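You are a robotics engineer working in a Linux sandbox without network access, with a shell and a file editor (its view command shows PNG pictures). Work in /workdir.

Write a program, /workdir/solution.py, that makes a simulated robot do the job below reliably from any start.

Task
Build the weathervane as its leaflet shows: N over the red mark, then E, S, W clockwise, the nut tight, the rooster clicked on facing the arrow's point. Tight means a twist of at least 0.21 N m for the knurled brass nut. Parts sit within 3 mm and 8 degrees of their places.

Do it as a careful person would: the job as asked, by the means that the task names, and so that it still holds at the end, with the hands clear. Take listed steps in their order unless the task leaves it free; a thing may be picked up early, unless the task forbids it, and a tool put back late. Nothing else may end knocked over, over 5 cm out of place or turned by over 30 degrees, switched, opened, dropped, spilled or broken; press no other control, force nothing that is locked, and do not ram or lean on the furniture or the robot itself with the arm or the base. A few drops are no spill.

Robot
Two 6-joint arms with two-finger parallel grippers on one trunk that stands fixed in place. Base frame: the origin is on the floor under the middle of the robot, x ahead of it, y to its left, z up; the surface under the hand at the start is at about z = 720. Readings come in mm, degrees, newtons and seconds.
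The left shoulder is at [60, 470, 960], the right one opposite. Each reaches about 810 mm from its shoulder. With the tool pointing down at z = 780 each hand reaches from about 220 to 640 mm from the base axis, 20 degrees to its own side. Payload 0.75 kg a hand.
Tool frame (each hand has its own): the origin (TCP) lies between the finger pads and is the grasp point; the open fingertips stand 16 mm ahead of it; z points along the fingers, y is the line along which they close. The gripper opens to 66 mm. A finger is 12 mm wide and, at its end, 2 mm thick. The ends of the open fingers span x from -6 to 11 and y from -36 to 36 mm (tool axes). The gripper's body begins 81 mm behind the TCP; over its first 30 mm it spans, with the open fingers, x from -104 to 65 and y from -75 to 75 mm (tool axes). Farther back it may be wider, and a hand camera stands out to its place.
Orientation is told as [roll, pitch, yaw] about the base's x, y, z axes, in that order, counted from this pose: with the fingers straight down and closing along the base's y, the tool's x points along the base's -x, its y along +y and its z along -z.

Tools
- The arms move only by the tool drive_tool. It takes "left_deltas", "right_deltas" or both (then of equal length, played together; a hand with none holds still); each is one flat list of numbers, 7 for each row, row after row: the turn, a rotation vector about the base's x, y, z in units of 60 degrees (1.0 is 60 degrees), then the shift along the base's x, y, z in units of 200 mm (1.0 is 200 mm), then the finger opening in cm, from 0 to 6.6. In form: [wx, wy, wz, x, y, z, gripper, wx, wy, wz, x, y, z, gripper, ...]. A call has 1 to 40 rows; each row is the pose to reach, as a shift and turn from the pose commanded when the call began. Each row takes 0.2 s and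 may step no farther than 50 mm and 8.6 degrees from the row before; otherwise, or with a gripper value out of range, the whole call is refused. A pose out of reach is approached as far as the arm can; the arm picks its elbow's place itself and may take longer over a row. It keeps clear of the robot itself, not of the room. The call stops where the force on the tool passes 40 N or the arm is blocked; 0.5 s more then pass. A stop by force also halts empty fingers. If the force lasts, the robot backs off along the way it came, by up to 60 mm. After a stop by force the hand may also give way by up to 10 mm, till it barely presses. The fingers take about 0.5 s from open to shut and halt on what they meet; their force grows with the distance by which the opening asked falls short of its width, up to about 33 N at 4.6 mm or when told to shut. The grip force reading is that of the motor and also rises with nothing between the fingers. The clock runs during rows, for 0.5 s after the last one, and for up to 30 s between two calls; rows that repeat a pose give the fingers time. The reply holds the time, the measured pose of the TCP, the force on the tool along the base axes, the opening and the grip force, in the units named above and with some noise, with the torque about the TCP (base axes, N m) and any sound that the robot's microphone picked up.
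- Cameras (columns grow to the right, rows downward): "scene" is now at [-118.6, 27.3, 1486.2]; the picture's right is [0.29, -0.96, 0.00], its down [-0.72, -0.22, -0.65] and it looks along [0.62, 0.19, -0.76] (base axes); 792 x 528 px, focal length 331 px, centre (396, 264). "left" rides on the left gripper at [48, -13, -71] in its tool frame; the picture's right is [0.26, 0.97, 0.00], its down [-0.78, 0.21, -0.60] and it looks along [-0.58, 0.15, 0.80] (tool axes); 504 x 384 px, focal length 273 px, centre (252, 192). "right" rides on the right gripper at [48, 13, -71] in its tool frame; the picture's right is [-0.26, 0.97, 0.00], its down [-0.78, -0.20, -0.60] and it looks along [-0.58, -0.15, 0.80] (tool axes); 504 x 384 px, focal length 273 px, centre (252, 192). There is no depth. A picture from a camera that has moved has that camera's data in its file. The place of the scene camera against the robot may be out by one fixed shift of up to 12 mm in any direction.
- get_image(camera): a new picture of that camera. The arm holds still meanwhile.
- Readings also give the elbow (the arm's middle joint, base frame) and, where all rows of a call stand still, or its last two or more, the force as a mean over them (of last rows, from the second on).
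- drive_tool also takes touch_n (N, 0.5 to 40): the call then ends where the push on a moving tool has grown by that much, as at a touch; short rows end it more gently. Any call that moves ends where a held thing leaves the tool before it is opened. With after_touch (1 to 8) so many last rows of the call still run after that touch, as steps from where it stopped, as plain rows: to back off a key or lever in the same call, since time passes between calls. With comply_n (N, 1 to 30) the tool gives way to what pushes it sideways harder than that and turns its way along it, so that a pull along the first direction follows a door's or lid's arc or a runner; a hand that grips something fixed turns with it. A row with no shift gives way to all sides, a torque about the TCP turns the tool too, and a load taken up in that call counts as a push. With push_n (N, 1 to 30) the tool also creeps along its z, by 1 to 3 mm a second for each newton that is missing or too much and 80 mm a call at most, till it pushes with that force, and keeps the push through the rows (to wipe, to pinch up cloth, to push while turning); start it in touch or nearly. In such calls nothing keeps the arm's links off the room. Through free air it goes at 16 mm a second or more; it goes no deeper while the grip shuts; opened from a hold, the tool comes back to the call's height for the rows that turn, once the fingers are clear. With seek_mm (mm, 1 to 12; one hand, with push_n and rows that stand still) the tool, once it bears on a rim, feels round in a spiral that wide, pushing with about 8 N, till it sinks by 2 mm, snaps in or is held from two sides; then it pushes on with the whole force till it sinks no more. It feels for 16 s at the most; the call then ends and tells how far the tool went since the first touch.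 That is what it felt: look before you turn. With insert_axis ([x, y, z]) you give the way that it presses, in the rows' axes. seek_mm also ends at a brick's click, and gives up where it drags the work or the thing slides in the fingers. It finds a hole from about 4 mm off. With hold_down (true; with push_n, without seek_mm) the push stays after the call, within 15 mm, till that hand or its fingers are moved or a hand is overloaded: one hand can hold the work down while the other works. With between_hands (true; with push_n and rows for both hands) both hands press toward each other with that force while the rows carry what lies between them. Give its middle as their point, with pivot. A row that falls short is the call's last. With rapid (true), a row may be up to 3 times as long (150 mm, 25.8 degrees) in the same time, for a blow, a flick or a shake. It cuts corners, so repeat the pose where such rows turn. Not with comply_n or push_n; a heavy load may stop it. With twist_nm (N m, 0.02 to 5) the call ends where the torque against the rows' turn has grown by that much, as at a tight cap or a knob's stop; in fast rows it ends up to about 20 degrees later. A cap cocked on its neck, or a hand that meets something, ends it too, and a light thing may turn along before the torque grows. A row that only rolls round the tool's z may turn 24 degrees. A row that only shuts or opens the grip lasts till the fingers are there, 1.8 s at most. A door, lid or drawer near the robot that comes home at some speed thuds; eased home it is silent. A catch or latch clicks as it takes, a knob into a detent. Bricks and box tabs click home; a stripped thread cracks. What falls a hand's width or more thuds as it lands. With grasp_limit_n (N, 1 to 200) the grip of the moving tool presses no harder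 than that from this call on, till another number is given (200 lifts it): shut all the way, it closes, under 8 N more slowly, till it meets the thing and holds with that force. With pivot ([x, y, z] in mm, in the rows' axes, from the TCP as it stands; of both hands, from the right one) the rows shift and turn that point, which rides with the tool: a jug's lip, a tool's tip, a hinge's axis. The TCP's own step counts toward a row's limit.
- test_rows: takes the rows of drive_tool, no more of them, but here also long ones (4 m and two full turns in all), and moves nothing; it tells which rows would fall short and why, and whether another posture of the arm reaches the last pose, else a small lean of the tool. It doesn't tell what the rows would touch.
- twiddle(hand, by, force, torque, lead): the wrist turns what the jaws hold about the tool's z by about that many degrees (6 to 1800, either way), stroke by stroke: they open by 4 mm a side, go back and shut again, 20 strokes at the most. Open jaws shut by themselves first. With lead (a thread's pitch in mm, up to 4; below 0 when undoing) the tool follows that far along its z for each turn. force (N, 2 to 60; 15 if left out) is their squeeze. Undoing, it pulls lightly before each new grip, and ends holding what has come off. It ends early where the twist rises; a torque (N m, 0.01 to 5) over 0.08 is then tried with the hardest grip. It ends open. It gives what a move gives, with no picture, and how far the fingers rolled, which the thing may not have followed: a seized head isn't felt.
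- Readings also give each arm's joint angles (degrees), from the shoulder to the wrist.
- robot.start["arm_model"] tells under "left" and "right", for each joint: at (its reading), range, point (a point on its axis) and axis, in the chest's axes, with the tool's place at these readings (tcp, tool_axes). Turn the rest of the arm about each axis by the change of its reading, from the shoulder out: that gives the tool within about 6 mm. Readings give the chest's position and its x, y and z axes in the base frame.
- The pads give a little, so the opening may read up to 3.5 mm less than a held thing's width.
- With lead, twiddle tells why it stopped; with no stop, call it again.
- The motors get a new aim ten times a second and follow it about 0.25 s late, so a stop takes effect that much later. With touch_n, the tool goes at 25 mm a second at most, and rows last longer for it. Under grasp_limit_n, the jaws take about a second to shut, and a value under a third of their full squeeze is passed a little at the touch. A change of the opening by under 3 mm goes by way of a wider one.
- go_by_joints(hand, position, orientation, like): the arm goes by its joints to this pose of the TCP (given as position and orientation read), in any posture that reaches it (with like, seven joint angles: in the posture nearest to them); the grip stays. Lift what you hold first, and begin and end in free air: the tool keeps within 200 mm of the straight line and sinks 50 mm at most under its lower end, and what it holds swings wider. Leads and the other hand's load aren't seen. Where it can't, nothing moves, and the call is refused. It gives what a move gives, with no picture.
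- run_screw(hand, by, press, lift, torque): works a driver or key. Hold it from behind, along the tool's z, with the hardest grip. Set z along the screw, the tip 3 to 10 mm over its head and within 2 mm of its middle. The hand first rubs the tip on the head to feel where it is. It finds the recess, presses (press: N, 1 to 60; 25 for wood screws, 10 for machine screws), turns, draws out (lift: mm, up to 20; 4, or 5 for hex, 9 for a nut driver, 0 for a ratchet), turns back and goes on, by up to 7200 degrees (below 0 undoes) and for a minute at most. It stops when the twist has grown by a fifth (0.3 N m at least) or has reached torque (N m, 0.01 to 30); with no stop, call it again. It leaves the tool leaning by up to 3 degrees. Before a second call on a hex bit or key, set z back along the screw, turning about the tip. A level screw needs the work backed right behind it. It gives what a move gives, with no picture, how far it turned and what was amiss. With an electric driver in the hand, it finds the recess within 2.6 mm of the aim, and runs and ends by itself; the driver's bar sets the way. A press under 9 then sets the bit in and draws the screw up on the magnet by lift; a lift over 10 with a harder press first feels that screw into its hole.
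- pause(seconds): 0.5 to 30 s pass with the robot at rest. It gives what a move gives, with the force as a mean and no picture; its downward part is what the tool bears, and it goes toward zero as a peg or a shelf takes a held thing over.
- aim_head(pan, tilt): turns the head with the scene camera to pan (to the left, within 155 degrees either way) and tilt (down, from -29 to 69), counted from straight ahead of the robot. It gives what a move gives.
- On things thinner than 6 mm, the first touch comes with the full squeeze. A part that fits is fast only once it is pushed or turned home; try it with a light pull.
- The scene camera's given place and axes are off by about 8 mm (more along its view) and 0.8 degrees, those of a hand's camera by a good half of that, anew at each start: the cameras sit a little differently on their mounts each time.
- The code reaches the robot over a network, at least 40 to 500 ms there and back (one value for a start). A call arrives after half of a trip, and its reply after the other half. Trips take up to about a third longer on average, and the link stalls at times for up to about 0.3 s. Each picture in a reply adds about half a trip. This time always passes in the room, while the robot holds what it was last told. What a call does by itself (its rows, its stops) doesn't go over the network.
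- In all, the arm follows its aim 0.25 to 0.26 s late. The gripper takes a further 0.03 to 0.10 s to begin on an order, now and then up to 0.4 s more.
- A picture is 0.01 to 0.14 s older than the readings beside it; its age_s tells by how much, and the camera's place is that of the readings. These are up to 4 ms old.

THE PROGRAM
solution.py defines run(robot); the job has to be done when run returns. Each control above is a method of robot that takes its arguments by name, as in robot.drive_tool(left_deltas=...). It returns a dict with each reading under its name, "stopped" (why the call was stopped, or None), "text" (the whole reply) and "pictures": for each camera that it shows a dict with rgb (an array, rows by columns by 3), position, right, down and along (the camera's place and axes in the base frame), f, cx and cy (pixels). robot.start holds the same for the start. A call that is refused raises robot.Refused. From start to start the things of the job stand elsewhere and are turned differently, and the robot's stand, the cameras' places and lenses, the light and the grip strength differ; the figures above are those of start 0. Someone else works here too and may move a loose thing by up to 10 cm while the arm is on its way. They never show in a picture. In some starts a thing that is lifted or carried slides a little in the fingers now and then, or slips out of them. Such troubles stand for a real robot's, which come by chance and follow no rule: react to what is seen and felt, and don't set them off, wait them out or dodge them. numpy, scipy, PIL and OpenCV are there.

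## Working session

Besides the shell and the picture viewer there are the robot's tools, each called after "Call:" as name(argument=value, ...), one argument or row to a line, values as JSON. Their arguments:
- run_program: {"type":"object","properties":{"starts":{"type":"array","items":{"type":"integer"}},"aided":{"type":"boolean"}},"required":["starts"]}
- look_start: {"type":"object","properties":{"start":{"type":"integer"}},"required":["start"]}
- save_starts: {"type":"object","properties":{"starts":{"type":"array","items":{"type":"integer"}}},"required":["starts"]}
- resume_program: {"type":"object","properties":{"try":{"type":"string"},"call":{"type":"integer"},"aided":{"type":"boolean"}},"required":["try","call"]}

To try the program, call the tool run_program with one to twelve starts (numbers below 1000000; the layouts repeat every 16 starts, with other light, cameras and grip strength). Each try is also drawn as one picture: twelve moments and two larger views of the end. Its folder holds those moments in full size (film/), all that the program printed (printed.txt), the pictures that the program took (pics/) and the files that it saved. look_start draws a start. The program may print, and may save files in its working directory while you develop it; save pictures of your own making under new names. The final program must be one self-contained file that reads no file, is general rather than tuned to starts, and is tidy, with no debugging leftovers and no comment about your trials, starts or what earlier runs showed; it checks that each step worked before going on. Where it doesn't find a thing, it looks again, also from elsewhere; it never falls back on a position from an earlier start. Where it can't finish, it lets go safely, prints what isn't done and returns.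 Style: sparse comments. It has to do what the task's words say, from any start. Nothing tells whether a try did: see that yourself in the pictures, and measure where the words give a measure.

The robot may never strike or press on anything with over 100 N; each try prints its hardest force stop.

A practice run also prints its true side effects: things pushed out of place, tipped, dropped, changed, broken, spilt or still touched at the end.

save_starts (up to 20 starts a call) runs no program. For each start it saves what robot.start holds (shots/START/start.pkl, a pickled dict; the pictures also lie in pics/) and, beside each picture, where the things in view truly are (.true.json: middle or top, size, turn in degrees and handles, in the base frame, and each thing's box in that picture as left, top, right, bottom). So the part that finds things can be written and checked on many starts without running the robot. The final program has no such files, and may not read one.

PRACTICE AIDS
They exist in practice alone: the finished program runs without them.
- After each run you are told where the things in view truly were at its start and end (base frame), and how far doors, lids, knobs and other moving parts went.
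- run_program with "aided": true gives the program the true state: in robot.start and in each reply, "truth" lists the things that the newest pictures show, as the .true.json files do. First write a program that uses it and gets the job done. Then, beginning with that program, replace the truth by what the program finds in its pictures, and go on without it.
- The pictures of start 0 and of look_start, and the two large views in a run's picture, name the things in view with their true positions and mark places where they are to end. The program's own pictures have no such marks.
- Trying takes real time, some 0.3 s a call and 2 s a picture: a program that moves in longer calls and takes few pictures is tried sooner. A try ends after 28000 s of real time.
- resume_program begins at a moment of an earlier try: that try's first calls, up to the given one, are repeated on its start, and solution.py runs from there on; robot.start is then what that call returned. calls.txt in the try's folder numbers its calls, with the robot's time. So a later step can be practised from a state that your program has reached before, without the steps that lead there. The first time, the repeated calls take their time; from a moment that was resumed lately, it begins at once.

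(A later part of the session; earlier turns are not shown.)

```bash
cd /workdir; cp dev026/solution_final.py solution.py; cat dev/p8_find.py
```

```text
# ---------------------------------------------------------------- finding the parts

SEARCH = ("cross", "cupola", "roof", "rooster", "arrow", "large ball", "small ball", "nut")
STANDING, TUMBLED, PROPPED = range(3)
DISTANT = ((2, 5), (2, 3), (1, 2), (1, 1.5))
CLOSE_UPS = ((-35, 60), (35, 55), (0, 80), (-10, 45), (60, 70), (-60, 70))
TOUR = (((0, 70), 40, 40, 240), ((-180, 100), 0, 70, 290), ((-170, -90), -40, 80, 290), ((0, 70), -50, 65, 230), ((140, 30), 0, 50, 330))
DIRECTIONS = np.array([apply(rz(137.508 * k) @ ry(math.degrees(math.acos(1 - (k + 0.5) / 150))), UP) for k in range(300)], np.float32)
RIM = np.concatenate([np.linspace(a, b, 8)[1:-1] for a, b in zip(rect(2, 2, 0), np.roll(rect(2, 2, 0), 1, 0))])
PAINT = {SHAPES["board"]: (RIM * (279, 149, 0), RIM * (261, 131, 0) + (0, 0, BOARD_TOP), 0.05),
         UNMARKED: (RIM * (85, 85, 0), RIM * (45, 45, 0) + (0, 0, 20), 0.03)}


@cache
def sketches(shape):
    """For each direction of sight, evenly spread points and tangents of the edges that show."""
    rows = []
    for direction in DIRECTIONS:
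        i, contour = shape.outline(shape.middle + (250 + 2 * shape.radius) * direction)
        length = np.cumsum(np.linalg.norm(np.cross(shape.along[i], direction), axis=1) * np.where(contour, 1, 0.6))
        i = i[np.searchsorted(length, (np.arange(120) + 0.5) / 120 * length[-1])]
        rows.append([shape.points[i], shape.along[i]])
    return np.array(rows, np.float32)


def rate(shape, poses, shots, reach, every=1):
    """How well the shape's edges agree with all the shots, for many poses at once."""
    sketch, total, seen = sketches(shape)[:, :, ::every], np.zeros(len(poses)), np.full(len(poses), 0.45)
    for shot in shots:
        view, local = shot.view, (inv(shot.camera) @ poses).astype(np.float32)
        middles = local[:, :3, :3] @ shape.middle.astype(np.float32) + local[:, :3, 3]
        k = np.flatnonzero((middles[:, 2] > 60) & view.holds(view.project(middles), -0.7 * shape.radius))
        turns = local[k, :3, :3]
        lines = sketch[((middles[k, None] @ turns)[:, 0] @ DIRECTIONS.T).argmin(1)]
        (x, y, z), (dx, dy, dz) = (turns[:, None] @ lines.swapaxes(2, 3)).transpose(1, 2, 0, 3)
        depth = np.maximum(z + local[k, 2, 3:], 1)
        x, y = (x + local[k, 0, 3:]) / depth, (y + local[k, 1, 3:]) / depth
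        bins = (np.arctan2(dx - x * dz, y * dz - dy) * (BINS / np.pi) + (BINS + 0.5)).astype(np.int32) % BINS
        u, v = (np.clip(c * view.f + float(middle + 0.5), 0, size - 1).astype(np.int32)
                for c, middle, size in zip((x, y), view.centre, view.size.tolist()))
        pixels = v * view.size[0] + u
        free, weight = shot.free.take(pixels), np.minimum(shot.range / middles[k, 2], 1.2) ** 2
        total[k] += weight * (view.response(reach).take(bins * shot.free.size + pixels) * free).mean(1) / 120
        seen[k] += weight * free.mean(1)
    return total / seen + paint(shape, poses, shots)


def leaders(poses, values, count, distance, angle):
    """The indices of the best poses that differ from each other."""
    values, picks = values.copy(), []
    for _ in range(count):
        picks.append(values.argmax())
        best = poses[picks[-1]]
        near = np.linalg.norm(poses[:, :3, 3] - best[:3, 3], axis=1) < distance
        values[near & ((poses[:, :3, :3] * best[:3, :3]).sum((1, 2)) >= 1 + 2 * math.cos(angle * DEG) - 1e-6)] = -9
    return picks


def climb(shape, poses, shots, stages, tilts=0):
    """Moves each pose about at random to where it agrees best; stages are (reach, mm). Tilts may vary where told."""
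    rng = np.random.default_rng(0)
    freedom = np.ones((len(poses), 1, 6))
    freedom[:, 0, 2:5] = np.reshape(tilts, (-1, 1))
    freedom[..., 3:] *= 1.5 / shape.radius
    for reach, size in stages:
        steps = rng.normal(size=(80, 6)) * np.linspace(0, 1.3 * size, 80)[:, None] * freedom
        cloud = np.repeat(poses[:, None], 80, 1)
        cloud[..., :3, :3] = Rotation.from_rotvec(steps[..., 3:].reshape(-1, 3)).as_matrix().reshape(-1, 80, 3, 3) @ cloud[..., :3, :3]
        cloud[..., :3, 3] += steps[..., :3] + (poses[:, None, :3, :3] - cloud[..., :3, :3]) @ shape.middle
        values = rate(shape, cloud.reshape(-1, 4, 4), shots, reach, 2 if reach > 2 else 1).reshape(len(poses), -1)
        poses = cloud[np.arange(len(poses)), values.argmax(1)]
    return poses, values.max(1)


def sweep(shape, spots, rests, shots, reach, count=24):
    """The best few of all the poses that have one of the attitudes on one of the spots."""
    found = []
    for rest in rests:
        poses = np.repeat(rest[None], len(spots), 0)
        poses[:, :3, 3] += spots
        poses = poses[np.argsort(-rate(shape, poses, shots, reach, 9))[:100 + len(poses) // 10]]
        values = rate(shape, poses, shots, reach, 2)
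        found += [(poses[k], values[k]) for k in leaders(poses, values, max(4, count // len(rests)), 14, 180)]
    poses, values = map(np.array, zip(*found))
    return poses[leaders(poses, values, count, 14, 20)]


def bearings(name, kind):
    """The attitudes to search for. A propped part leans on something or stands on an edge."""
    step = min(30 if SYMMETRY.get(name) is ROUND else 15, 700 / SHAPES[name].radius)
    if kind != PROPPED:
        return attitudes(name, TUMBLES[name] if kind == TUMBLED else (0,), step)
    tilts = (30, 60, -30, -60) if name in FLAT_HOLDS else (25, 65, 155)
    return attitudes(name, tilts, step) + attitudes(name, (90, -90, 180) if name in LETTERS else (), step, ry)


def grid(xs, ys, step, z):
    return np.array([(x, y, z) for x in np.arange(*xs, step) for y in np.arange(*ys, step)], float)


def redness(shot, poses, points):
    """How much redder than green the shot is at the points of each pose; NaN where it can't tell."""
    local = inv(shot.camera) @ poses
    pixels = shot.view.project(points @ local[:, :3, :3].swapaxes(1, 2) + local[:, None, :3, 3])
    u, v = np.moveaxis(np.clip(pixels.round(), 0, shot.view.size - 1).astype(int), -1, 0)
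    red, green, _ = np.moveaxis(shot.view.rgb[v, u] + 10.0, -1, 0)
    return np.where(shot.free[v, u], (red - green) / (red + green), np.nan)


def paint(shape, poses, shots):
    """How well the colours agree: a grey board on a reddish table, a green base on the board."""
    if shape not in PAINT:
        return 0
    redder, greener, most = PAINT[shape]
    steps = [np.nan_to_num(redness(shot, poses, redder) - redness(shot, poses, greener)) for shot in shots]
    return 0.4 * np.clip(np.array(steps) / most, -1, 1).mean((0, 2))


class Shot:
    """A picture (of a hand, or else of the head) with the arms' postures at the time."""

    def __init__(self, rig, arm=None):
        self.arm, self.range = arm, 280.0 if arm else 1000.0
        self.view = rig.snap(arm) if arm else View(rig.robot.get_image(camera="scene")["pictures"]["scene"])
        self.postures = [(other.q, other.opening) for other in rig.arms]
        self.settle(rig)

    def settle(self, rig, parts=True):
        """Notes where the camera was by all that is known now, and which pixels show nothing known."""
        self.camera = self.arm.camera.pose() if self.arm else self.view.told
        self.covers = rig.covers(self.camera)
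        self.free = np.zeros(self.view.size[::-1], np.uint8)
        self.free[3:-3, 3:-3] = 1
        self.hide(TRUNK_PLATE.solids, np.eye(4))
        for shape, pose in (solid for arm in rig.arms for solid in arm.solids()):
            self.hide(shape.solids, pose)
        self.open = cv2.erode(self.free, np.ones((21, 21), np.uint8))
        for part in rig.known() * parts:
            self.hide(part.shape.solids[part.name == "board":], part.pose())

    def shows(self, points):
        """Which of the points lie near enough and clear of the hands."""
        local = apply(inv(self.camera), points)
        u, v = np.clip(self.view.project(local).round(), 0, self.view.size - 1).astype(int).T
        return (local[:, 2] > 60) & (np.linalg.norm(local, axis=1) < 480) & (self.open[v, u] > 0)

    def hide(self, solids, pose):
        for solid in solids:
            corners = apply(inv(self.camera) @ pose, solid.reshape(-1, 3))
            ahead, behind = corners[corners[:, 2] > 10], corners[corners[:, 2] <= 10]
            cuts = [a + (b - a) * (a[2] - 10) / (a[2] - b[2]) for a in ahead for b in behind]
            if len(ahead):
                hull = cv2.convexHull(self.view.project(np.array([*ahead, *cuts])).round().astype(np.int32))
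                cv2.fillConvexPoly(self.free, hull, 0)
                cv2.polylines(self.free, [hull], True, 0, 4)


class Finder:
    def __init__(self, rig):
        self.rig, self.parts, self.shots = rig, rig.parts, []
        self.board, self.base = rig.parts["board"], rig.parts["base"]
        self.head, self.closer = None, cycle(CLOSE_UPS)

    def stand_on_board(self, part):
        local = inv(self.board.pose()) @ part.pose()
        self.rig.belief.expect(self.board, part, shift(*local[:2, 3], BOARD_TOP) @ rz(heading(local)), spread(50, 0.2, 0.1, 50))

    def visit(self, arm, target, bearing, dip, distance):
        """Takes a picture of a point from a direction that is counted from the arm's own."""
        x, y, _ = target - arm.origin[:3, 3]
        wanted = apply(rz(math.degrees(math.atan2(y, x)) + bearing * arm.sign) @ ry(dip), (1, 0, 0))
        with suppress(Trouble):
            self.rig.park(self.rig.other(arm))
        if self.rig.face(arm, target[None], (distance, distance + 50, distance + 100), lambda sights: 12 * (1 - sights @ wanted), but=[self.base]):
            self.shots.append(Shot(self.rig, arm))

    def nearer_arm(self, point):
        return min(self.rig.arms, key=lambda arm: np.linalg.norm(point - arm.origin[:3, 3]))

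    def inspect(self, point, distance=210):
        for _ in range(2):
            self.visit(self.nearer_arm(point), point, *next(self.closer), distance)

    def tour(self):
        for arm in self.rig.arms:
            for (x, y), *direction in TOUR:
                self.visit(arm, apply(self.board.pose(), (x * arm.sign, y, 30)), *direction)

    def fill_gaps(self):
        """Looks at the places that fewer than two shots show."""
        spots = self.spots(step=30, margin=-25) + (0, 0, 10)
        spots = spots[spots[:, 0] > TRUNK_PLATE.high[0] + 50]
        near = np.linalg.norm(spots[:, None] - spots, axis=2) < 100
        tries = np.zeros(len(spots))
        for _ in range(5):
            seen = np.sum([shot.shows(spots) for shot in self.shots], 0)
            gaps = near @ (np.maximum(2 - seen, 0) * (tries < 2))
            if gaps.max() > 7:
                spot = spots[gaps.argmax()]
                self.visit(self.nearer_arm(spot), spot, *next(self.closer), 290)
                tries += near[gaps.argmax()]

    def replay(self, shots):
        """Yields the shots, each time with the arms set as they stood then."""
        now = [(arm.q, arm.opening) for arm in self.rig.arms]
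        for shot in [*shots, None]:
            for arm, (q, opening) in zip(self.rig.arms, shot.postures if shot else now):
                arm.joints.read(q)
                arm.tool.fade(0.0, FLEX)
                arm.tool.local, arm.opening = np.eye(4), opening
            if shot:
                yield shot

    def refresh(self):
        for shot in self.replay(self.shots):
            shot.settle(self.rig)

    def refine(self, part, least=SURE):
        for shot in self.replay(self.shots):
            self.rig.fit(shot.arm.camera, shot.view, part, least, 0.3)

    def overview(self, spots):
        """The head's picture, and the poses in it that look most like the base with its stack."""
        for arm in self.rig.arms:
            self.rig.park(arm)
        shot = Shot(self.rig)
        shot.settle(self.rig, False)
        return shot, sweep(assembly(self.rig.stack()), spots, [rz(yaw) for yaw in range(0, 90, 7)], [shot], 2)

    def spot_base(self):
        for pan, tilt in ((0, 52), (25, 55), (-20, 55), (10, 62)):
            shot, poses = self.overview(grid((250, 700), (-300, 400), 7, TABLE + BOARD_TOP))
            poses, values = climb(UNMARKED, poses, [shot], DISTANT)
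            if values.max() > 0.5:
                return shot, poses[values.argmax()]
            self.rig.call("aim_head", pan=pan, tilt=tilt)
        raise Trouble("the base is nowhere to be seen")

    def find_board(self, shots, middle, reach, yaws):
        """Finds the board, which lies under the base with its long side toward the robot."""
        base = self.base.pose()
        spots = grid((-reach, reach), (-reach, reach), min(9, reach / 8), base[2, 3] - BOARD_TOP) + (*middle[:2], 0)
        poses = sweep(self.board.shape, spots, [rz(yaw) for yaw in yaws], shots, 4, 40)
        poses, values = climb(self.board.shape, poses, shots, ((4, 5), (4, 3), (2, 2), (2, 1)))
        self.board.set(self.base, inv(base) @ poses[values.argmax()], spread(3, 0.3, 0.2, 0.8))
        self.board.attach(None)

    def surest_first(self, shots, fit):
        """Takes in the best fits first, as they guide the others; returns the shots that gave one."""
        left = list(shots)
        for least, share in ((0.7, 0.7), (0.66, 0.6), (0.62, 0.5), (0.56, 0.3)):
            for shot in self.replay(left):
                found = fit(shot.arm.camera, shot.view, least=least, share=share)
                if found and found.score > least:
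                    left.remove(shot)
        return [shot for shot in shots if shot not in left]

    def calibrate(self, shots):
        """Learns the errors of arms and cameras from the fingers and the base."""
        for shot in self.replay(shots):
            self.rig.fit_fingers(shot.arm, shot.view)
        return self.surest_first(shots, partial(self.rig.fit, part=self.base, shape=UNMARKED))

    def relocate(self):
        """Fits the base and the board anew in the shots, as either may have slid."""
        self.base.loosen(spread(4, 0, 0, 5))
        self.board.loosen(spread(5, 0, 0, 1.2))
        self.surest_first(self.shots, self.rig.fit_vane)
        self.refine(self.base, 0.5)
        for shot in self.replay(self.shots):
            self.rig.fit(shot.arm.camera, shot.view, self.board, 0.5, doubt=spread(12, 0, 0, 3))
        if not self.rig.stack():
            self.find_mark()
        self.refresh()

    def glance(self):
        """Looks from both hands where the base and the board now are."""
        self.shots = []
        for arm in self.rig.arms:
            self.visit(arm, apply(self.base.pose(), (0, 0, 20)), 0, 60, 330)
        self.relocate()
        self.shots = []

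    def find_mark(self):
        """Turns the base's model by quarters so that its mark lies where the shots show red."""
        self.base.known = False
        self.refresh()
        poses = np.array([self.base.pose() @ rz(turn) for turn in QUARTERS])
        red = np.array([redness(shot, poses, rect(14, 5, 20, 0, -39)).mean(1) for shot in self.shots])
        red = np.nansum(red - red.mean(1, keepdims=True), 0)
        self.base.set(self.board, inv(self.board.pose()) @ poses[red.argmax()], spread(1, 0.2, 0.1, 0.5))
        self.base.attach(None)

    def overhang(self, points):
        """How far points lie outside the board's edge."""
        return (np.abs(apply(inv(self.board.pose()), points)[..., :2]) - (270, 140)).max(-1)

    def spots(self, step=6, margin=0, ramp=18):
        """Points on the board, on the base's slab and on the table around them."""
        spots = apply(self.board.pose(), grid((-330 - margin, 345 + margin), (-190 - margin, 280 + margin), step, 0))
        spots[:, 2] += np.interp(self.overhang(spots), (0, ramp), (BOARD_TOP, 0))
        spots[:, 2] += 20 * (np.abs(apply(inv(self.base.pose()), spots)[:, :2]).max(1) < 57)
        return spots

    def judge(self, part, pose, shots=None):
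        """The share of the part's edges that the shots show if it stands about so, and their length."""
        found = length = 0.0
        for shot in shots or self.shots:
            covers = [cover for cover in shot.covers if cover[0] is not part.shape]
            fit = measure(shot.view, part.shape, inv(shot.camera) @ pose, spread(0.8, 0.8, 1, 1.5), covers)
            if fit:
                found, length = found + fit.score * fit.trace.length, length + fit.trace.length
        return found / (length + 120), length

    def perches(self, name):
        """Poses in which a part stands in a holder, or on its seat or on the way down to it."""
        poses = list(holder_poses(self.board.pose())) * (name in LETTERS)
        if name in ORDER and all(self.parts[other].built for other in needs(name)):
            turns = range(0, 360, 6) if name in ("arrow", "rooster") else (0,) if SYMMETRY.get(name) is ROUND else range(0, 360, 15)
            goal = seat(name, self.rig.scene())
            poses += [raised(goal, height) @ rz(turn) for height in np.arange(0, gates(name)[0] + 2, 3) for turn in turns]
        return np.array(poses)

    def sharpen(self, part, poses, tilts):
        """The poses, each moved to where it agrees best, with their scores; none may lie within another part."""
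        poses, _ = climb(part.shape, poses, self.shots, ((2, 3), (2, 2), (2, 1.4), (2, 1), (1, 0.7)), tilts)
        others = [self.parts[name] for name in ORDER if self.parts[name].known and not self.parts[name].built]

        def taken(pose):
            return any(other.shape.contains(apply(inv(other.pose()) @ pose, part.shape.middles), 2).mean() > 0.3 for other in others)

        return [(0.0 if taken(pose) else self.judge(part, pose)[0], pose) for pose in poses]

    def candidates(self, part, spots, kind):
        """The likeliest poses of one kind for a part on one of the spots."""
        shape, shots, perches = part.shape, self.shots, self.perches(part.name)
        held = part.name in LETTERS and kind == STANDING and not part.lost
        poses = np.zeros((0, 4, 4)) if held else sweep(shape, spots, bearings(part.name, kind), shots, 4, 40 if kind == PROPPED else 20)
        tilts = (kind != STANDING) | part.lost | (np.abs(self.overhang(poses[:, :3, 3])) < shape.radius)
        if len(perches) and kind == STANDING:
            poses = np.r_[poses, perches[leaders(perches, rate(shape, perches, shots, 2, 2), 4, 5, 20)]]
            tilts = np.r_[tilts, [0.4] * 4]
        poses, values = climb(shape, poses, shots, ((4, 4), (4, 3), (2, 3), (2, 2)), tilts)
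        picks = leaders(poses, values, 7, 8, 40 if SYMMETRY.get(part.name) is ROUND else 15)
        return self.sharpen(part, poses[picks], np.maximum(tilts[picks], 0.15))

    def levelled(self, part, pose):
        """If the part rests about flat on the board or the table: its exact pose there and its doubt, else None."""
        middle, local = apply(pose, part.shape.middle), inv(self.board.pose()) @ pose
        over = self.overhang(middle)
        for tilt in (0, 90, -90) if part.name in LETTERS else (0,):
            flat = rz(heading(local @ rx(-tilt))) @ rx(tilt)
            flat[:2, 3] = (apply(local, part.shape.middle) - apply(flat, part.shape.middle))[:2]
            flat[2, 3] = BOARD_TOP * (over < 0) - apply(flat, part.shape.corners)[:, 2].min()
            distance, angle = apart(flat @ frame(part.shape.middle), local @ frame(part.shape.middle))
            if angle < 6 + 3 * bool(tilt) and distance < 4 and not -4 < over < part.shape.radius:
                return flat, adjoint(rx(-tilt)) @ spread(2, 0.4, 0.4, 3) @ adjoint(rx(-tilt)).T
        return None

    def accept(self, part, pose):
        """Takes a find for true; what lies on the board slides with it."""
        if part.name in REVERSIBLE and pose[2, 2] < 0:
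            pose = upturned(part.name, pose)
        flat = self.levelled(part, pose)
        part.set(*(self.board, *flat) if flat else (None, pose, spread(2, 2, 3, 3)))
        part.attach(self.board if self.overhang(pose[:3, 3]) < 0 and pose[2, 3] < TABLE + 60 else None)
        self.refine(part)
        self.refresh()

    def find(self, part, rounds):
        """Searches the shots for a part, a lost one first near its last place, and takes close-ups of doubtful finds."""
        last, found, inspected = part.pose(), [], []

        def merit(find):
            score, pose = find
            distance, angle = apart(pose, last) if part.lost else (0, 0)
            return score - 0.04 * (lean(pose) > 30) - 0.06 * (distance > 300) + 0.04 * (part.lost and distance < 15 and angle < 30)

        if part.lost and last[2, 3] > TABLE + 100 and np.linalg.norm((last - self.base.pose())[:2, 3]) < 90:
            inspected.append(apply(last, part.shape.middle))
            self.inspect(inspected[0])
        for k in range(rounds):
            if k == 1 and part.lost:
                self.fill_gaps()
            found = self.sharpen(part, np.array([pose for _, pose in found[:5]]), 0.6) if found else []
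            nearby = part.lost and k < 3
            for kind in (STANDING, TUMBLED, PROPPED)[:2 + nearby]:
                if max(map(merit, found), default=0) < (0.7 if nearby and part.name in LETTERS else 0.55 if k else CLEAR):
                    spots = self.spots(ramp=18 if kind == STANDING else 4)
                    near = np.linalg.norm(spots[:, :2] - last[:2, 3], axis=1) < (110 if kind == PROPPED else 150)
                    found += self.candidates(part, spots[near] if nearby and near.any() else spots, kind)
            found.sort(key=merit, reverse=True)
            middles = [apply(pose, part.shape.middle) for _, pose in found]
            fresh = [middle for middle in middles if all(np.linalg.norm(middle - other) > 30 for other in inspected)]
            score, pose = found[0]
            looked = not fresh or fresh[0] is not middles[0]
            plain = part.name not in LETTERS and self.levelled(part, pose)
            if max(score, merit(found[0])) > (0.52 if looked else CLEAR if plain else 0.68) and merit(found[0]) > 0.47:
                return self.accept(part, pose)
            if k < rounds - 1:
                inspected.append(fresh[0] if fresh and k % 3 != 2 else middles[0])
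                self.inspect(inspected[-1])

    def find_all(self, parts):
        """The plain finds come first, so that they can't be taken for the doubtful ones."""
        for rounds, part in product((1, 7)[len(parts) == 1:], parts):
            if not part.known:
                self.find(part, rounds)

    def read_letters(self, shots):
        """Assigns letters to the holders as the shots show them; they are likelier to face the robot."""
        letters, poses = [self.parts[name] for name in LETTERS], holder_poses(np.eye(4))
        for letter in letters:
            letter.known = False
        self.refresh()
        scores = np.array([[self.judge(letter, self.board.pose() @ pose, shots)[0] for pose in poses] for letter in letters])
        scores = scores.reshape(4, 4, 2) + (0.02, 0)
        for i, k in zip(*linear_sum_assignment(-scores.max(2))):
            if scores[i, k].max() > 0.36:
                letters[i].set(self.board, poses[2 * k + scores[i, k].argmax()], spread(0.8, 0.3, 1.5, 2))
        self.refresh()

    def find_letters(self):
        """Reads the letters in the holders from the front."""
        middle, count = apply(self.board.pose(), (*np.mean(HOLDERS, 0), 42)), len(self.shots)
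        arm = self.nearer_arm(middle)
        x, y, _ = middle - arm.origin[:3, 3]
        front = wrap(heading(self.board.pose()) + 90 - math.degrees(math.atan2(y, x))) * arm.sign
        for aside, turn in ((-35, 15), (35, -15), (0, 0)):
            self.visit(arm, middle + aside * self.board.pose()[:3, 0], front + turn, 40, 180)
        self.read_letters(self.shots[count:] or self.shots)
        for name in LETTERS:
            if self.parts[name].known:
                self.refine(self.parts[name])

    def missing(self):
        return [self.parts[name] for name in (*SEARCH, *LETTERS) if not self.parts[name].known]

    def find_block(self):
        """A block behind the board, if it is there, has to be kept clear of."""
        spots = self.spots()
        score, pose = max(self.candidates(self.parts["block"], spots[self.overhang(spots) > 30], STANDING), key=lambda found: found[0])
        if score > 0.54:
            self.accept(self.parts["block"], pose)

    def survey(self):
        """Finds everything for the first time, and calibrates the arms on the way."""
        rig = self.rig
        for arm in rig.arms:
            arm.anchor()
            arm.swing([arm.home])
        overview, first = self.spot_base()
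        self.base.set(None, first, spread(12, 0.3, 0.2, 3))
        overview.settle(rig)
        self.find_board([overview], first[:3, 3], 220, np.arange(-165, -14, 2.5))
        rig.searching = True
        for arm in rig.arms:
            self.visit(arm, apply(first, (0, 0, 20)), 0, 55, 300)
        shots, self.board.known = self.calibrate(self.shots), False
        self.refresh()
        overview.camera = self.base.pose() @ inv(first) @ overview.camera
        self.find_board([overview, *shots], self.base.pose()[:3, 3], 220, np.arange(-165, -14, 2.5))
        self.tour()
        self.calibrate([shot for shot in self.shots if shot not in shots])
        board, self.board.known, self.base.known = self.board.pose(), False, False
        self.refresh()
        self.find_board(self.shots, board[:3, 3], 40, heading(board) + np.arange(-3, 3.1, 1))
        self.find_mark()
        self.refine(self.board)
        self.refine(self.base)
        self.head = self.base.pose() @ inv(first @ rz(90 * round(wrap(heading(self.base.pose()) - heading(first)) / 90)))
        self.refresh()
        self.fill_gaps()
        self.find_block()
        self.read_letters(self.shots)
        self.find_all([self.parts[name] for name in SEARCH])
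        rig.searching = bool(self.missing())
        self.find_letters()
        self.shots = []

    def follow_base(self):
        """Checks by the head's picture whether the base has been moved."""
        before = self.base.pose()
        (x, y, z), reach = (inv(self.head) @ before)[:3, 3], 120 if self.rig.stack() else 210
        shot, poses = self.overview(grid((x - reach, x + reach + 1), (y - reach, y + reach + 1), 6, z))
        poses, values = climb(assembly(self.rig.stack()), np.r_[poses, [inv(self.head) @ before]], [shot], DISTANT)
        best = self.head @ poses[values.argmax()]
        if values.max() > values[-1] + 0.1:
            turn = wrap(heading(best) - heading(before), 90)
            self.base.put(None, frame((*best[:2, 3], before[2, 3]), before[:3, :3]) @ rz(turn), spread(7, 0.3, 0.2, 3))

    def absent(self, part, least):
        """Whether the shots show the part's place well enough, and too few of its edges there."""
        score, length = self.judge(part, part.pose())
        return length > 60 and score < least * length / (length + 120)

    def take_stock(self):
        """Looks over everything anew; parts that aren't where they were are searched for."""
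        self.rig.searching, self.shots = True, []
        self.follow_base()
        self.tour()
        self.relocate()
        for part in [self.parts[name] for name in ORDER]:
            if part.known and not (part.built and part.name in STACK) and self.absent(part, 0.36 if part.built else 0.44):
                part.lose()
        self.refresh()
        self.find_all(self.missing())
        for part in self.missing():
            raise Trouble("the %s is nowhere to be seen" % part.name)
        self.rig.searching, self.shots = False, []
```

```bash
cd /workdir; cat dev/p9_job.py; cat dev/pz_run.txt
```

```text
# ---------------------------------------------------------------- the job

# twists as read, with about 0.07 N m of the wrist's friction in them
TIGHT, FIRM = 0.3, 0.34
STROKE, PITCH = 140.0, 1.0
JOLT, WANDER, SWING = spread(0.7, 0.7, 1.0, 1.0), spread(4, 0, 0, 7), spread(0.7, 0.3, 2.5, 12)
UNDER = np.array([(0, 0, 3), (0, 0, 0), (0, 0, -5), (0, 0, -12)])


class Builder:
    def __init__(self, robot):
        self.rig = Rig(robot)
        self.parts, self.finder = self.rig.parts, Finder(self.rig)
        self.base = self.parts["base"]
        self.tight = self.clicked = self.unsure = False
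        self.strokes = self.tightenings = self.pointings = 0

    def host(self, name):
        return self.parts["cross" if name in LETTERS else "arrow" if name == "rooster" else "base"]

    def confirm(self, arm, part):
        """Looks at a part and its neighbours, and gives up those that don't stand where they should."""
        view, middle = self.rig.snap(arm), part.pose()[:3, 3]
        fit = self.rig.fit(arm.camera, view, part, doubt=spread(5, 2, 3, 6))
        gone = [part] if fit and fit.score < SURE and fit.trace.share > 0.25 else []
        for other in [self.parts[name] for name in ORDER]:
            if other is not part and not other.built and np.linalg.norm(other.pose()[:3, 3] - middle) < 150:
                fit = self.rig.fit(arm.camera, view, other, 0.55, 0.8)
                gone += [other] if fit and fit.score < 0.22 else []
        for other in gone:
            other.lose()
        if gone:
            raise Trouble("the %s isn't where it was" % gone[0].name)

    def take(self, part, plan):
        rig, arm = self.rig, plan.arm

        def tool(back):
            return backed(part.pose() @ plan.grip, back)

        part.tried.append((arm, tool(0)))
        rig.park(rig.other(arm))
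        arm.asked = plan.opening
        rig.travel(arm, arm.solve(tool(45)))
        self.confirm(arm, part)
        arm.slide(tool(14))
        arm.settle(tool(14), PAD, 1.2, 2.5, 3)
        arm.slide(tool(0), step=5)
        arm.settle(tool(0), PAD, 0.8, 0.9, 4)
        if apart(arm.tool.pose(), tool(0))[0] < 5.5:
            if part.name in LETTERS and lean(part.pose()) > 70:
                arm.slide(raised(tool(0), -2.5), step=1, free=False)
            arm.grip(0)
        if not -5 < arm.opening - plan.width < 2.5 or arm.opening < 1:
            self.back_off(arm, plan.opening)
            part.loosen(spread(3, 1, 3, 5))
            raise Trouble("the fingers didn't get the %s" % part.name)
        part.attach(arm.tool)
        part.loosen(spread(1, 0.7, 2, 3))
        arm.held, arm.gripped, arm.plan = part, arm.opening, plan

    def back_off(self, arm, opening):
        arm.grip(opening)
        tool = arm.tool.pose()
        if not arm.slide(backed(tool, 45), step=12):
            arm.slide(raised(tool, 30), step=12)

    def let_go(self, plan, parent):
        arm, part = plan.arm, plan.arm.held
        arm.relax()
        part.attach(parent)
        arm.held = None
        part.loosen(spread(0.8, 1.5, 1.2, 3))
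        self.back_off(arm, plan.opening)

    def shove(self, part, goal):
        """Slides or turns a part without lifting it, with a new grip wherever the arm runs out of room."""
        for _ in range(4):
            scene = self.rig.scene()
            distance, angle = apart(scene[part.name], goal)[0], abs(wrap(heading(goal) - heading(scene[part.name])))
            if distance < 12 and angle < (7 if part is self.base else 4):
                return
            if part is self.base and not can_haul(scene["base"], goal):
                raise Trouble("the base didn't follow the hand")
            plans = (shoving(self.rig, part.name, scene, pose) for pose in blend(scene[part.name], goal, 4)[::-1])
            plan = next(filter(None, plans), None)
            if plan is None:
                raise Trouble("no grip to move the %s with" % part.name)
            arm, aim, parent = plan.arm, plan.goal, part.parent
            self.take(part, plan)
            before, ease = part.pose(), 8 if part is self.base else 0
            for _ in range(4):
                arm.slide(*(raised(pose, ease) @ inv(part.local) for pose in haul(before, aim)), step=12, free=False)
                miss, turn = (plan.goal - part.pose())[:2, 3], wrap(heading(plan.goal) - heading(part.pose()))
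                if np.hypot(*miss) < 5 and abs(turn) < 2:
                    break
                before, aim = aim, shift(*0.8 * miss, 0) @ aim @ rz(0.8 * turn)
            slipped = abs(arm.opening - arm.gripped) > 1
            self.let_go(plan, parent)
            if slipped:
                raise Trouble("the %s turned in the fingers" % part.name)
            if part is self.base:
                self.finder.stand_on_board(part)
                self.finder.glance()
            else:
                self.confirm(arm, part)

    def watch(self, worker, part, host, target, way):
        """Brings the other hand's camera to look across the direction that is known least."""
        pose, covariance = self.rig.belief.predict(host, part)
        doubt = (host.pose() @ pose)[:3, :2] @ np.linalg.eigh(covariance[:2, :2])[1][:, 1]
        observer = self.rig.other(worker)
        there = self.rig.face(observer, target + UNDER, (170, 220, 280, 350), lambda s: 4 * (s @ doubt) ** 2 + 3 * s[:, 2] ** 2,
                              but=[host, part], others=[None, *way])
        return [observer, worker] if there else [worker]

    def play(self, part):
        """How a held part may have slid between the pads or turned about them."""
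        pads = adjoint(inv(part.local) @ shift(*PAD))
        return pads @ np.diag(np.array([4, 0.5, 5, 2 * DEG, 9 * DEG, 2 * DEG]) ** 2) @ pads.T

    def compare(self, arms, part, host):
        """Measures the part against its host from each hand: the best scores of both, and the correction."""
        rig, best = self.rig, {part: 0, host: 0}
        views, before = [rig.snap(arm) for arm in arms], inv(host.pose()) @ part.pose()
        doubt = self.play(part) if any(arm.held is part for arm in rig.arms) else spread(2, 5, 4, 6)
        for arm, view in zip(arms, views):
            rig.fit_vane(arm.camera, view, doubt=WANDER)
        for arm, view in zip(arms, views):
            fits = [(host, rig.fit(arm.camera, view, host, 0.48, doubt=SWING if host.name == "arrow" else None)),
                    (part, rig.fit(arm.camera, view, part, doubt=doubt))]
            if host is self.base:
                fits.append((host, rig.fit(arm.camera, view, host, 0.48, shape=ROD)))
            for thing, fit in fits:
                best[thing] = max(best[thing], fit.score if fit else 0)
        return best[part], best[host], np.linalg.norm((inv(host.pose()) @ part.pose() - before)[:2, 3])

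    def line_up(self, arm, watchers, host, goal):
        """Holds the part at the goal (in the host's frame), looking and correcting until both agree."""
        part = arm.held
        for k in range(5):
            part.loosen(0.1 * JOLT)
            *scores, change = self.compare(watchers, part, host)
            seen = scores[0] > 0.45, scores[1] > 0.5
            if k and all(seen) and change < 0.8:
                return
            part.loosen(0 if seen[0] else spread(3, 3, 5, 5))
            (self.base if host.name == "cross" else host).loosen(0 if seen[1] else spread(3, 0, 0, 5))
            if all(seen):
                arm.slide(host.pose() @ raised(goal, 2) @ inv(part.local), step=5)
                arm.settle(host.pose() @ goal @ inv(part.local), part.local[:3, 3], 0.7, 4, 3)
        if not all(seen):
            raise Trouble("the %s can't be lined up" % part.name)

    def check_grip(self, plan, turns=(0,)):
        """Makes sure that the hand can bring the part to its goal, or to a turn of it, the way it now holds it."""
        arm, part = plan.arm, plan.arm.held
        distance, angle = apart(inv(part.local), plan.grip)
        rise = gates(part.name)[0] + 12 - (NUT_LOOSE - STACK["nut"]) * (part.name == "nut")
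        if distance > 4 or angle > 6 or np.isnan(arm.solve(raised(plan.goal, rise) @ inv(part.local))).any():
            plan.goal = adapted(self.rig, plan, rise, turns)
            if plan.goal is None:
                raise Trouble("the %s has shifted too far in the fingers" % part.name)

    def thread(self, arm, host, goal, heights):
        """Lowers the held part through each gate to the goal; tells whether it came to bear there."""
        part = arm.held

        def at(height):
            return host.pose() @ raised(goal, height) @ inv(part.local)

        def over():
            return (inv(host.pose()) @ part.pose() - goal)[2, 3]

        for gate in heights:
            if over() > gate - 3:
                arm.slide(at(gate + 4), step=4, free=False)
                arm.settle(at(gate + 3.5), part.local[:3, 3], 0.4, 3, 3)
                arm.slide(at(gate - 7), step=2, free=False)
            if over() > gate - 3:
                arm.press(4, seek_mm=3)
                self.base.loosen(spread(1.5, 0, 0, 1.5))
            if over() > gate - 3:
                return False
        for depth in (3, 7):
            arm.slide(at(-depth), step=6 if over() > 15 else 2, free=False)
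            if over() < 1.5 and part.name not in LETTERS:
                return True
        return abs(over()) < 4.5

    def insert(self, plan, host, heights):
        """Carries the held part over its seat, threads it on and lets go; tells whether it shows there."""
        rig, arm, part = self.rig, plan.arm, plan.arm.held
        goal = inv(host.pose()) @ plan.goal

        def at(height):
            return host.pose() @ raised(goal, height) @ inv(part.local)

        hovers = arm.solve([at(heights[0] + room) for room in (20, 16, 12)])
        rig.travel(arm, hovers[np.isfinite(hovers[:, 0]).argmax()])
        part.loosen(JOLT)
        self.compare([arm], part, host)
        way = [q for q in arm.solve([at(h) for h in np.linspace(0, heights[0], 3)]) if q[0] > LOW[0]]
        watchers = self.watch(arm, part, host, apply(plan.goal, (0, 0, heights[0])), way)
        for _ in range(3):
            self.line_up(arm, watchers, host, raised(goal, heights[0] + 8))
            if host.name != "board":
                self.check_grip(plan)
            rig.heard = ""
            if self.thread(arm, host, goal, heights) and (part.name != "rooster" or self.click(arm)):
                self.let_go(plan, host)
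                part.put(host, goal, spread(0.7, 0.6, 3, 6) if part.name == "arrow" else spread(0.5, 0.5, 1, 3))
                return self.compare(watchers, part, host)[0] > 0.36
            arm.slide(raised(arm.tool.pose(), (at(heights[0] + 12) - arm.tool.pose())[2, 3]), step=4)
            part.loosen(4 * JOLT)
            host.loosen(spread(1, 0.1, 0.1, 2))
        raise Trouble("the %s doesn't go on" % part.name)

    def click(self, arm):
        for force in (6, 12, 18):
            if not self.rig.heard:
                arm.press(force)
        self.clicked = bool(self.rig.heard)
        return self.clicked

    def set_down(self, plan):
        arm, part = plan.arm, plan.arm.held
        if part.name in LETTERS and lean(plan.goal) < 25:
            self.insert(plan, self.parts["board"], [TAB])
            return
        self.rig.travel(arm, arm.solve(raised(plan.goal, 30) @ inv(part.local)))
        part.loosen(JOLT)
        self.compare([arm], part, self.parts["board"])
        arm.slide(raised(plan.goal, 8) @ inv(part.local), step=5)
        arm.settle(raised(plan.goal, 6) @ inv(part.local), part.local[:3, 3], 2, 3, 2)
        arm.slide(raised(plan.goal, -3) @ inv(part.local), step=2, free=False)
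        self.let_go(plan, self.parts["board"])
        self.confirm(arm, part)

    def lift(self, part, plan):
        """Takes a part and raises it clear of whatever it stands on or in."""
        local = inv(self.base.pose()) @ part.pose()
        on_rod, low = np.hypot(*local[:2, 3]) < 10, apply(local, part.shape.corners)[:, 2].min()
        self.take(part, plan)
        self.clicked &= part.name != "rooster"
        plan.arm.slide(raised(plan.arm.tool.pose(), max(30, on_rod * (ROD_TOP + 20 - low))), step=6)
        self.rig.fit(plan.arm.camera, self.rig.snap(plan.arm), part, doubt=self.play(part))

    def carry(self, name, plan):
        """Sets a part elsewhere, if there is a plan; tells whether there was."""
        if plan:
            self.lift(self.parts[name], plan)
            self.set_down(plan)
        return bool(plan)

    def relay(self, name, site, flat=False):
        return self.carry(name, staging(self.rig, name, self.rig.scene(), site, flat))

    def access(self, name):
        """A plan to mount a part, for which it or its neighbour may first have to be set elsewhere."""
        for k in range(5):
            plan, site = mounting(self.rig, name, self.rig.scene()), self.base.pose()
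            if plan and (k or plan.cost < 12 or name in LETTERS):
                return plan
            if not (self.relay(name, site) or plan or self.relay(name, site, flat=True)):
                other = obstacle(self.rig, name, self.rig.scene())
                if not (other and self.relay(other, site) or k < 2 and self.carry(name, freeing(self.rig, name, self.rig.scene()))):
                    break
        raise Trouble("no grip brings the %s to its place" % name)

    def offset(self, name):
        """How far a part is from its seat: sideways and up (mm), and in its turn (degrees)."""
        scene = self.rig.scene()
        goals = alike(name, seat(name, scene))
        x, y, z = (inv(goals[0]) @ scene[name])[:3, 3]
        free = name == "arrow" or SYMMETRY.get(name) is ROUND
        return np.hypot(x, y), z, lean(scene[name]) if free else min(apart(goal, scene[name])[1] for goal in goals)

    def seated(self, name):
        """A part that is in at all slides home by its weight, so only a plain miss counts."""
        aside, over, turn = self.offset(name)
        most = 7 if name in LETTERS else 4.5 + (NUT_LOOSE - STACK["nut"]) * (name == "nut")
        return aside < 7 and -7 < over < most and turn < 15 and (self.clicked or name != "rooster")

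    def mount(self, name):
        part, host = self.parts[name], self.host(name)
        if not self.seated(name):
            plan = self.access(name)
            rest = (NUT_LOOSE - STACK["nut"]) * (name == "nut")
            plan.goal = raised(plan.goal, rest)
            self.lift(part, plan)
            self.check_grip(plan, range(0, 360, 5) if name == "arrow" else SYMMETRY.get(name, (0,)))
            if not self.insert(plan, host, [gate - rest for gate in gates(name)]) or not self.seated(name):
                part.lose()
                raise Trouble("the %s doesn't sit right" % name)
        if name in ("nut", "arrow", "rooster"):
            part.attach(host)
        else:
            goal = min(alike(name, seat(name, self.rig.scene())), key=lambda goal: apart(goal, part.pose())[1])
            part.put(host, inv(host.pose()) @ goal, spread(0.5, 0.2, 0.3, 1.5))
        part.built = True

    def mount_letter(self):
        names = [name for name in LETTERS if not self.parts[name].built]
        self.mount(easiest_letter(self.rig, names, self.rig.scene())[1])

    def tighten(self):
        """Turns the nut down in strokes of the wrist, with the tool upright over the rod."""
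        rig, base, nut = self.rig, self.base, self.parts["nut"]
        height = np.clip((inv(base.pose()) @ nut.pose())[2, 3], STACK["nut"], NUT_LOOSE)

        def posture(arm, over):
            q = arm.solve([over_nut(base.pose(), height + over, turn) for turn in ROUND])
            return np.r_[q[np.nan_to_num(np.abs(q[:, 5] + STROKE), nan=999).argmin(), :5], -STROKE]

        def look(arms):
            nut.put(base, shift(0, 0, height), spread(0.3, 0.7, 0.3, 15))
            base.loosen(spread(1, 0, 0, 1.5))
            self.compare(arms, nut, base)

        arm = min(rig.arms, key=lambda arm: strain(posture(arm, 22)))
        rig.park(rig.other(arm))
        arm.asked = 42
        rig.travel(arm, posture(arm, 22))
        look([arm])
        watchers = self.watch(arm, nut, base, apply(nut.pose(), (0, 0, 7)), [posture(arm, 0)])
        arm.slide(arm.frames(posture(arm, 12))[6], step=5)
        twists = []
        for _ in range(20):
            look(watchers)
            if not self.strokes and self.offset("nut")[1] < 0:
                nut.put(base, upturned("nut", place("nut")), spread(0.5, 1, 1, 15))
                nut.built = False
                print("Setback: the nut is upside down and slid past its thread")
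                return
            if np.abs(posture(arm, 0) - arm.q).max() > 4:
                arm.swing([posture(arm, 2)])
            tool = arm.frames(posture(arm, 0))[6]
            arm.settle(tool, (0, 0, PAD[2]), 0.5, 1.2, 5)
            if apart(arm.tool.pose(), tool)[0] > 4:
                arm.swing([posture(arm, 12)])
                continue
            arm.grip(0)
            if not 22.5 < arm.opening < 30:
                self.back_off(arm, 42)
                raise Trouble("the fingers didn't get the nut")
            turned, twist = self.stroke(arm)
            self.strokes += 1
            arm.relax()
            arm.grip(42)
            height = max(STACK["nut"], height - turned / 360 * PITCH)
            twists += [twist] if twist > 0.2 else []
            if twist > FIRM or len(twists) == 3:
                break
            arm.swing([np.r_[arm.q[:5], -STROKE]])
        arm.slide(raised(arm.tool.pose(), 22))
        look(watchers)
        self.tight = max(twists, default=0) > TIGHT and self.offset("nut")[1] < 3.5
        self.tightenings += 1
        nut.put(base, place("nut") if self.tight else shift(0, 0, height), spread(0.3, 0.7, 0.3, 15))
        if not self.tight:
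            raise Trouble("the nut isn't tight")

    def stroke(self, arm):
        """One turn of the wrist; where the twist rises, it goes on in small steps. Gives the turn and the twist read."""
        start, readings, twist = arm.q[5], [0.0], 0.0
        for _ in range(3):
            arm.follow([np.r_[arm.q[:5], roll] for roll in [*np.arange(arm.q[5] + 7, STROKE, 7), STROKE]], free=False, twist_nm=0.2)
            if "force" not in arm.stopped:
                break
        if "torque" in arm.stopped:
            posture = arm.q
            for roll in np.arange(posture[5] + 4, min(posture[5] + 35, HIGH[5]), 2.5):
                arm.follow([np.r_[posture[:5], roll]], free=False, hold=3)
                readings.append(arm.reply[arm.side + "_moment"][2])
                twist = max(twist, np.mean(readings[-2:]))
                if twist > FIRM + 0.02:
                    break
        return arm.q[5] - start, twist

    def prepare(self):
        """Slides the base to where the arms can work on it, after moving what would be in the way."""
        site, relays = choose_site(self.rig, self.rig.scene())
        for name in relays:
            if not self.relay(name, site) and in_the_way(self.rig.scene(), site, name):
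                raise Trouble("the %s stays in the base's way" % name)
        self.shove(self.base, site)

    def point_arrow(self):
        self.pointings += 1
        self.shove(self.parts["arrow"], seat("arrow", self.rig.scene()))

    def unload(self, arm):
        """Puts down whatever the hand holds; what is only being shoved is let go."""
        part = arm.held
        try:
            plan = None if part is self.base or part.built else putting_down(self.rig, arm, self.rig.scene())
            if plan:
                self.set_down(plan)
        finally:
            if arm.held:
                if not (part is self.base or part.built):
                    self.lower(arm)
                self.let_go(arm.plan, self.host(part.name) if part.built else None)

    def lower(self, arm):
        """The last resort: lowers the held part over a free spot, whichever way up it is."""
        part, scene = arm.held, self.rig.scene()
        poses, costs = free_poses("cupola" if part.shape.radius < 50 else "roof", without(scene, part.name), scene["base"])
        corners = apply(part.pose(), part.shape.corners)
        tools = np.repeat(arm.tool.pose()[None], len(poses), 0)
        tools[:, :3, 3] += poses[:, :3, 3] - (*corners[:, :2].mean(0), corners[:, 2].min())
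        costs = costs + awkward(arm, tools)
        if costs.min(initial=np.inf) < np.inf:
            with suppress(Trouble):
                self.rig.travel(arm, arm.solve(raised(tools[costs.argmin()], 30)))
                arm.slide(tools[costs.argmin()], step=4)

    def clear_hands(self):
        """Empties the hands and draws them back, upward first, as things may not be where they were."""
        for arm in self.rig.arms:
            with suppress(Trouble):
                if arm.held:
                    self.unload(arm)
                elif arm.asked == 0:
                    self.back_off(arm, arm.opening + 13)
        self.rig.searching = True
        for arm in self.rig.arms:
            try:
                self.rig.park(arm)
            except Trouble:
                self.rig.searching = False
                with suppress(Trouble):
                    self.back_off(arm, min(OPEN, arm.opening + 10))
                    self.rig.park(arm)

    def attempt(self, step, tries=6):
        """Does a step; after any trouble, empties the hands, looks over everything and tries again."""
        for k in range(tries):
            try:
                if self.unsure or self.finder.missing():
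                    self.clear_hands()
                    self.finder.take_stock()
                    self.unsure = False
                return step()
            except Exception as trouble:
                self.unsure = True
                print("Setback:", trouble)
                if k == tries - 1:
                    raise

    def review(self):
        """Looks at the finished vane from both sides, and takes back what doesn't sit right."""
        finder = self.finder
        for arm, (height, bearing) in product(self.rig.arms, ((230, -30), (170, 30))):
            finder.visit(arm, apply(self.base.pose(), (0, 0, height)), bearing, 30, 240)
        finder.relocate()
        self.parts["arrow"].loosen(0.2 * SWING)
        for name in ["cross", *LETTERS, "arrow", "rooster"]:
            finder.refine(self.parts[name], 0.5)
        finder.refresh()
        for name in ["rooster", "arrow", *LETTERS]:
            if finder.absent(self.parts[name], 0.33):
                self.parts[name].lose()
        finder.shots = []

    def remaining(self):
        """What is still to do, in its order: words for it, and the step (None where there is no more to try)."""
        steps = [("the %s isn't on" % name, partial(self.mount, name)) for name in STACK if not self.parts[name].built]
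        steps += [("the nut isn't known to be tight", self.tighten if self.tightenings < 2 else None)] * (not self.tight)
        steps += [("the %s isn't in its slot" % name, self.mount_letter) for name in LETTERS if not self.parts[name].built]
        if not self.parts["arrow"].built:
            steps += [("the arrow isn't on", partial(self.mount, "arrow"))]
        elif abs(wrap(heading(self.parts["arrow"].pose()) - heading(self.base.pose()))) > 5.5:
            steps += [("the arrow doesn't point west", self.point_arrow if self.pointings < 4 else None)]
        return steps + [("the rooster isn't on", partial(self.mount, "rooster"))] * (not self.parts["rooster"].built)

    def pending(self):
        return [step for _, step in self.remaining() if step]

    def next_step(self):
        for step in self.pending()[:1]:
            step()

    def steps(self):
        yield self.finder.survey
        yield self.prepare_if_possible
        for _ in range(3):
            for _ in range(25):
                if self.pending():
                    yield partial(self.attempt, self.next_step)
            yield partial(self.attempt, self.review)
            if not self.pending():
                break

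    def prepare_if_possible(self):
        with suppress(Exception):
            self.attempt(self.prepare, tries=4)


def run(robot):
    builder = Builder(robot)
    try:
        for step in builder.steps():
            step()
    except Exception as trouble:
        print("Giving up:", trouble)
    finally:
        builder.clear_hands()
    for words, _ in builder.remaining():
        print("Not done:", words)
```

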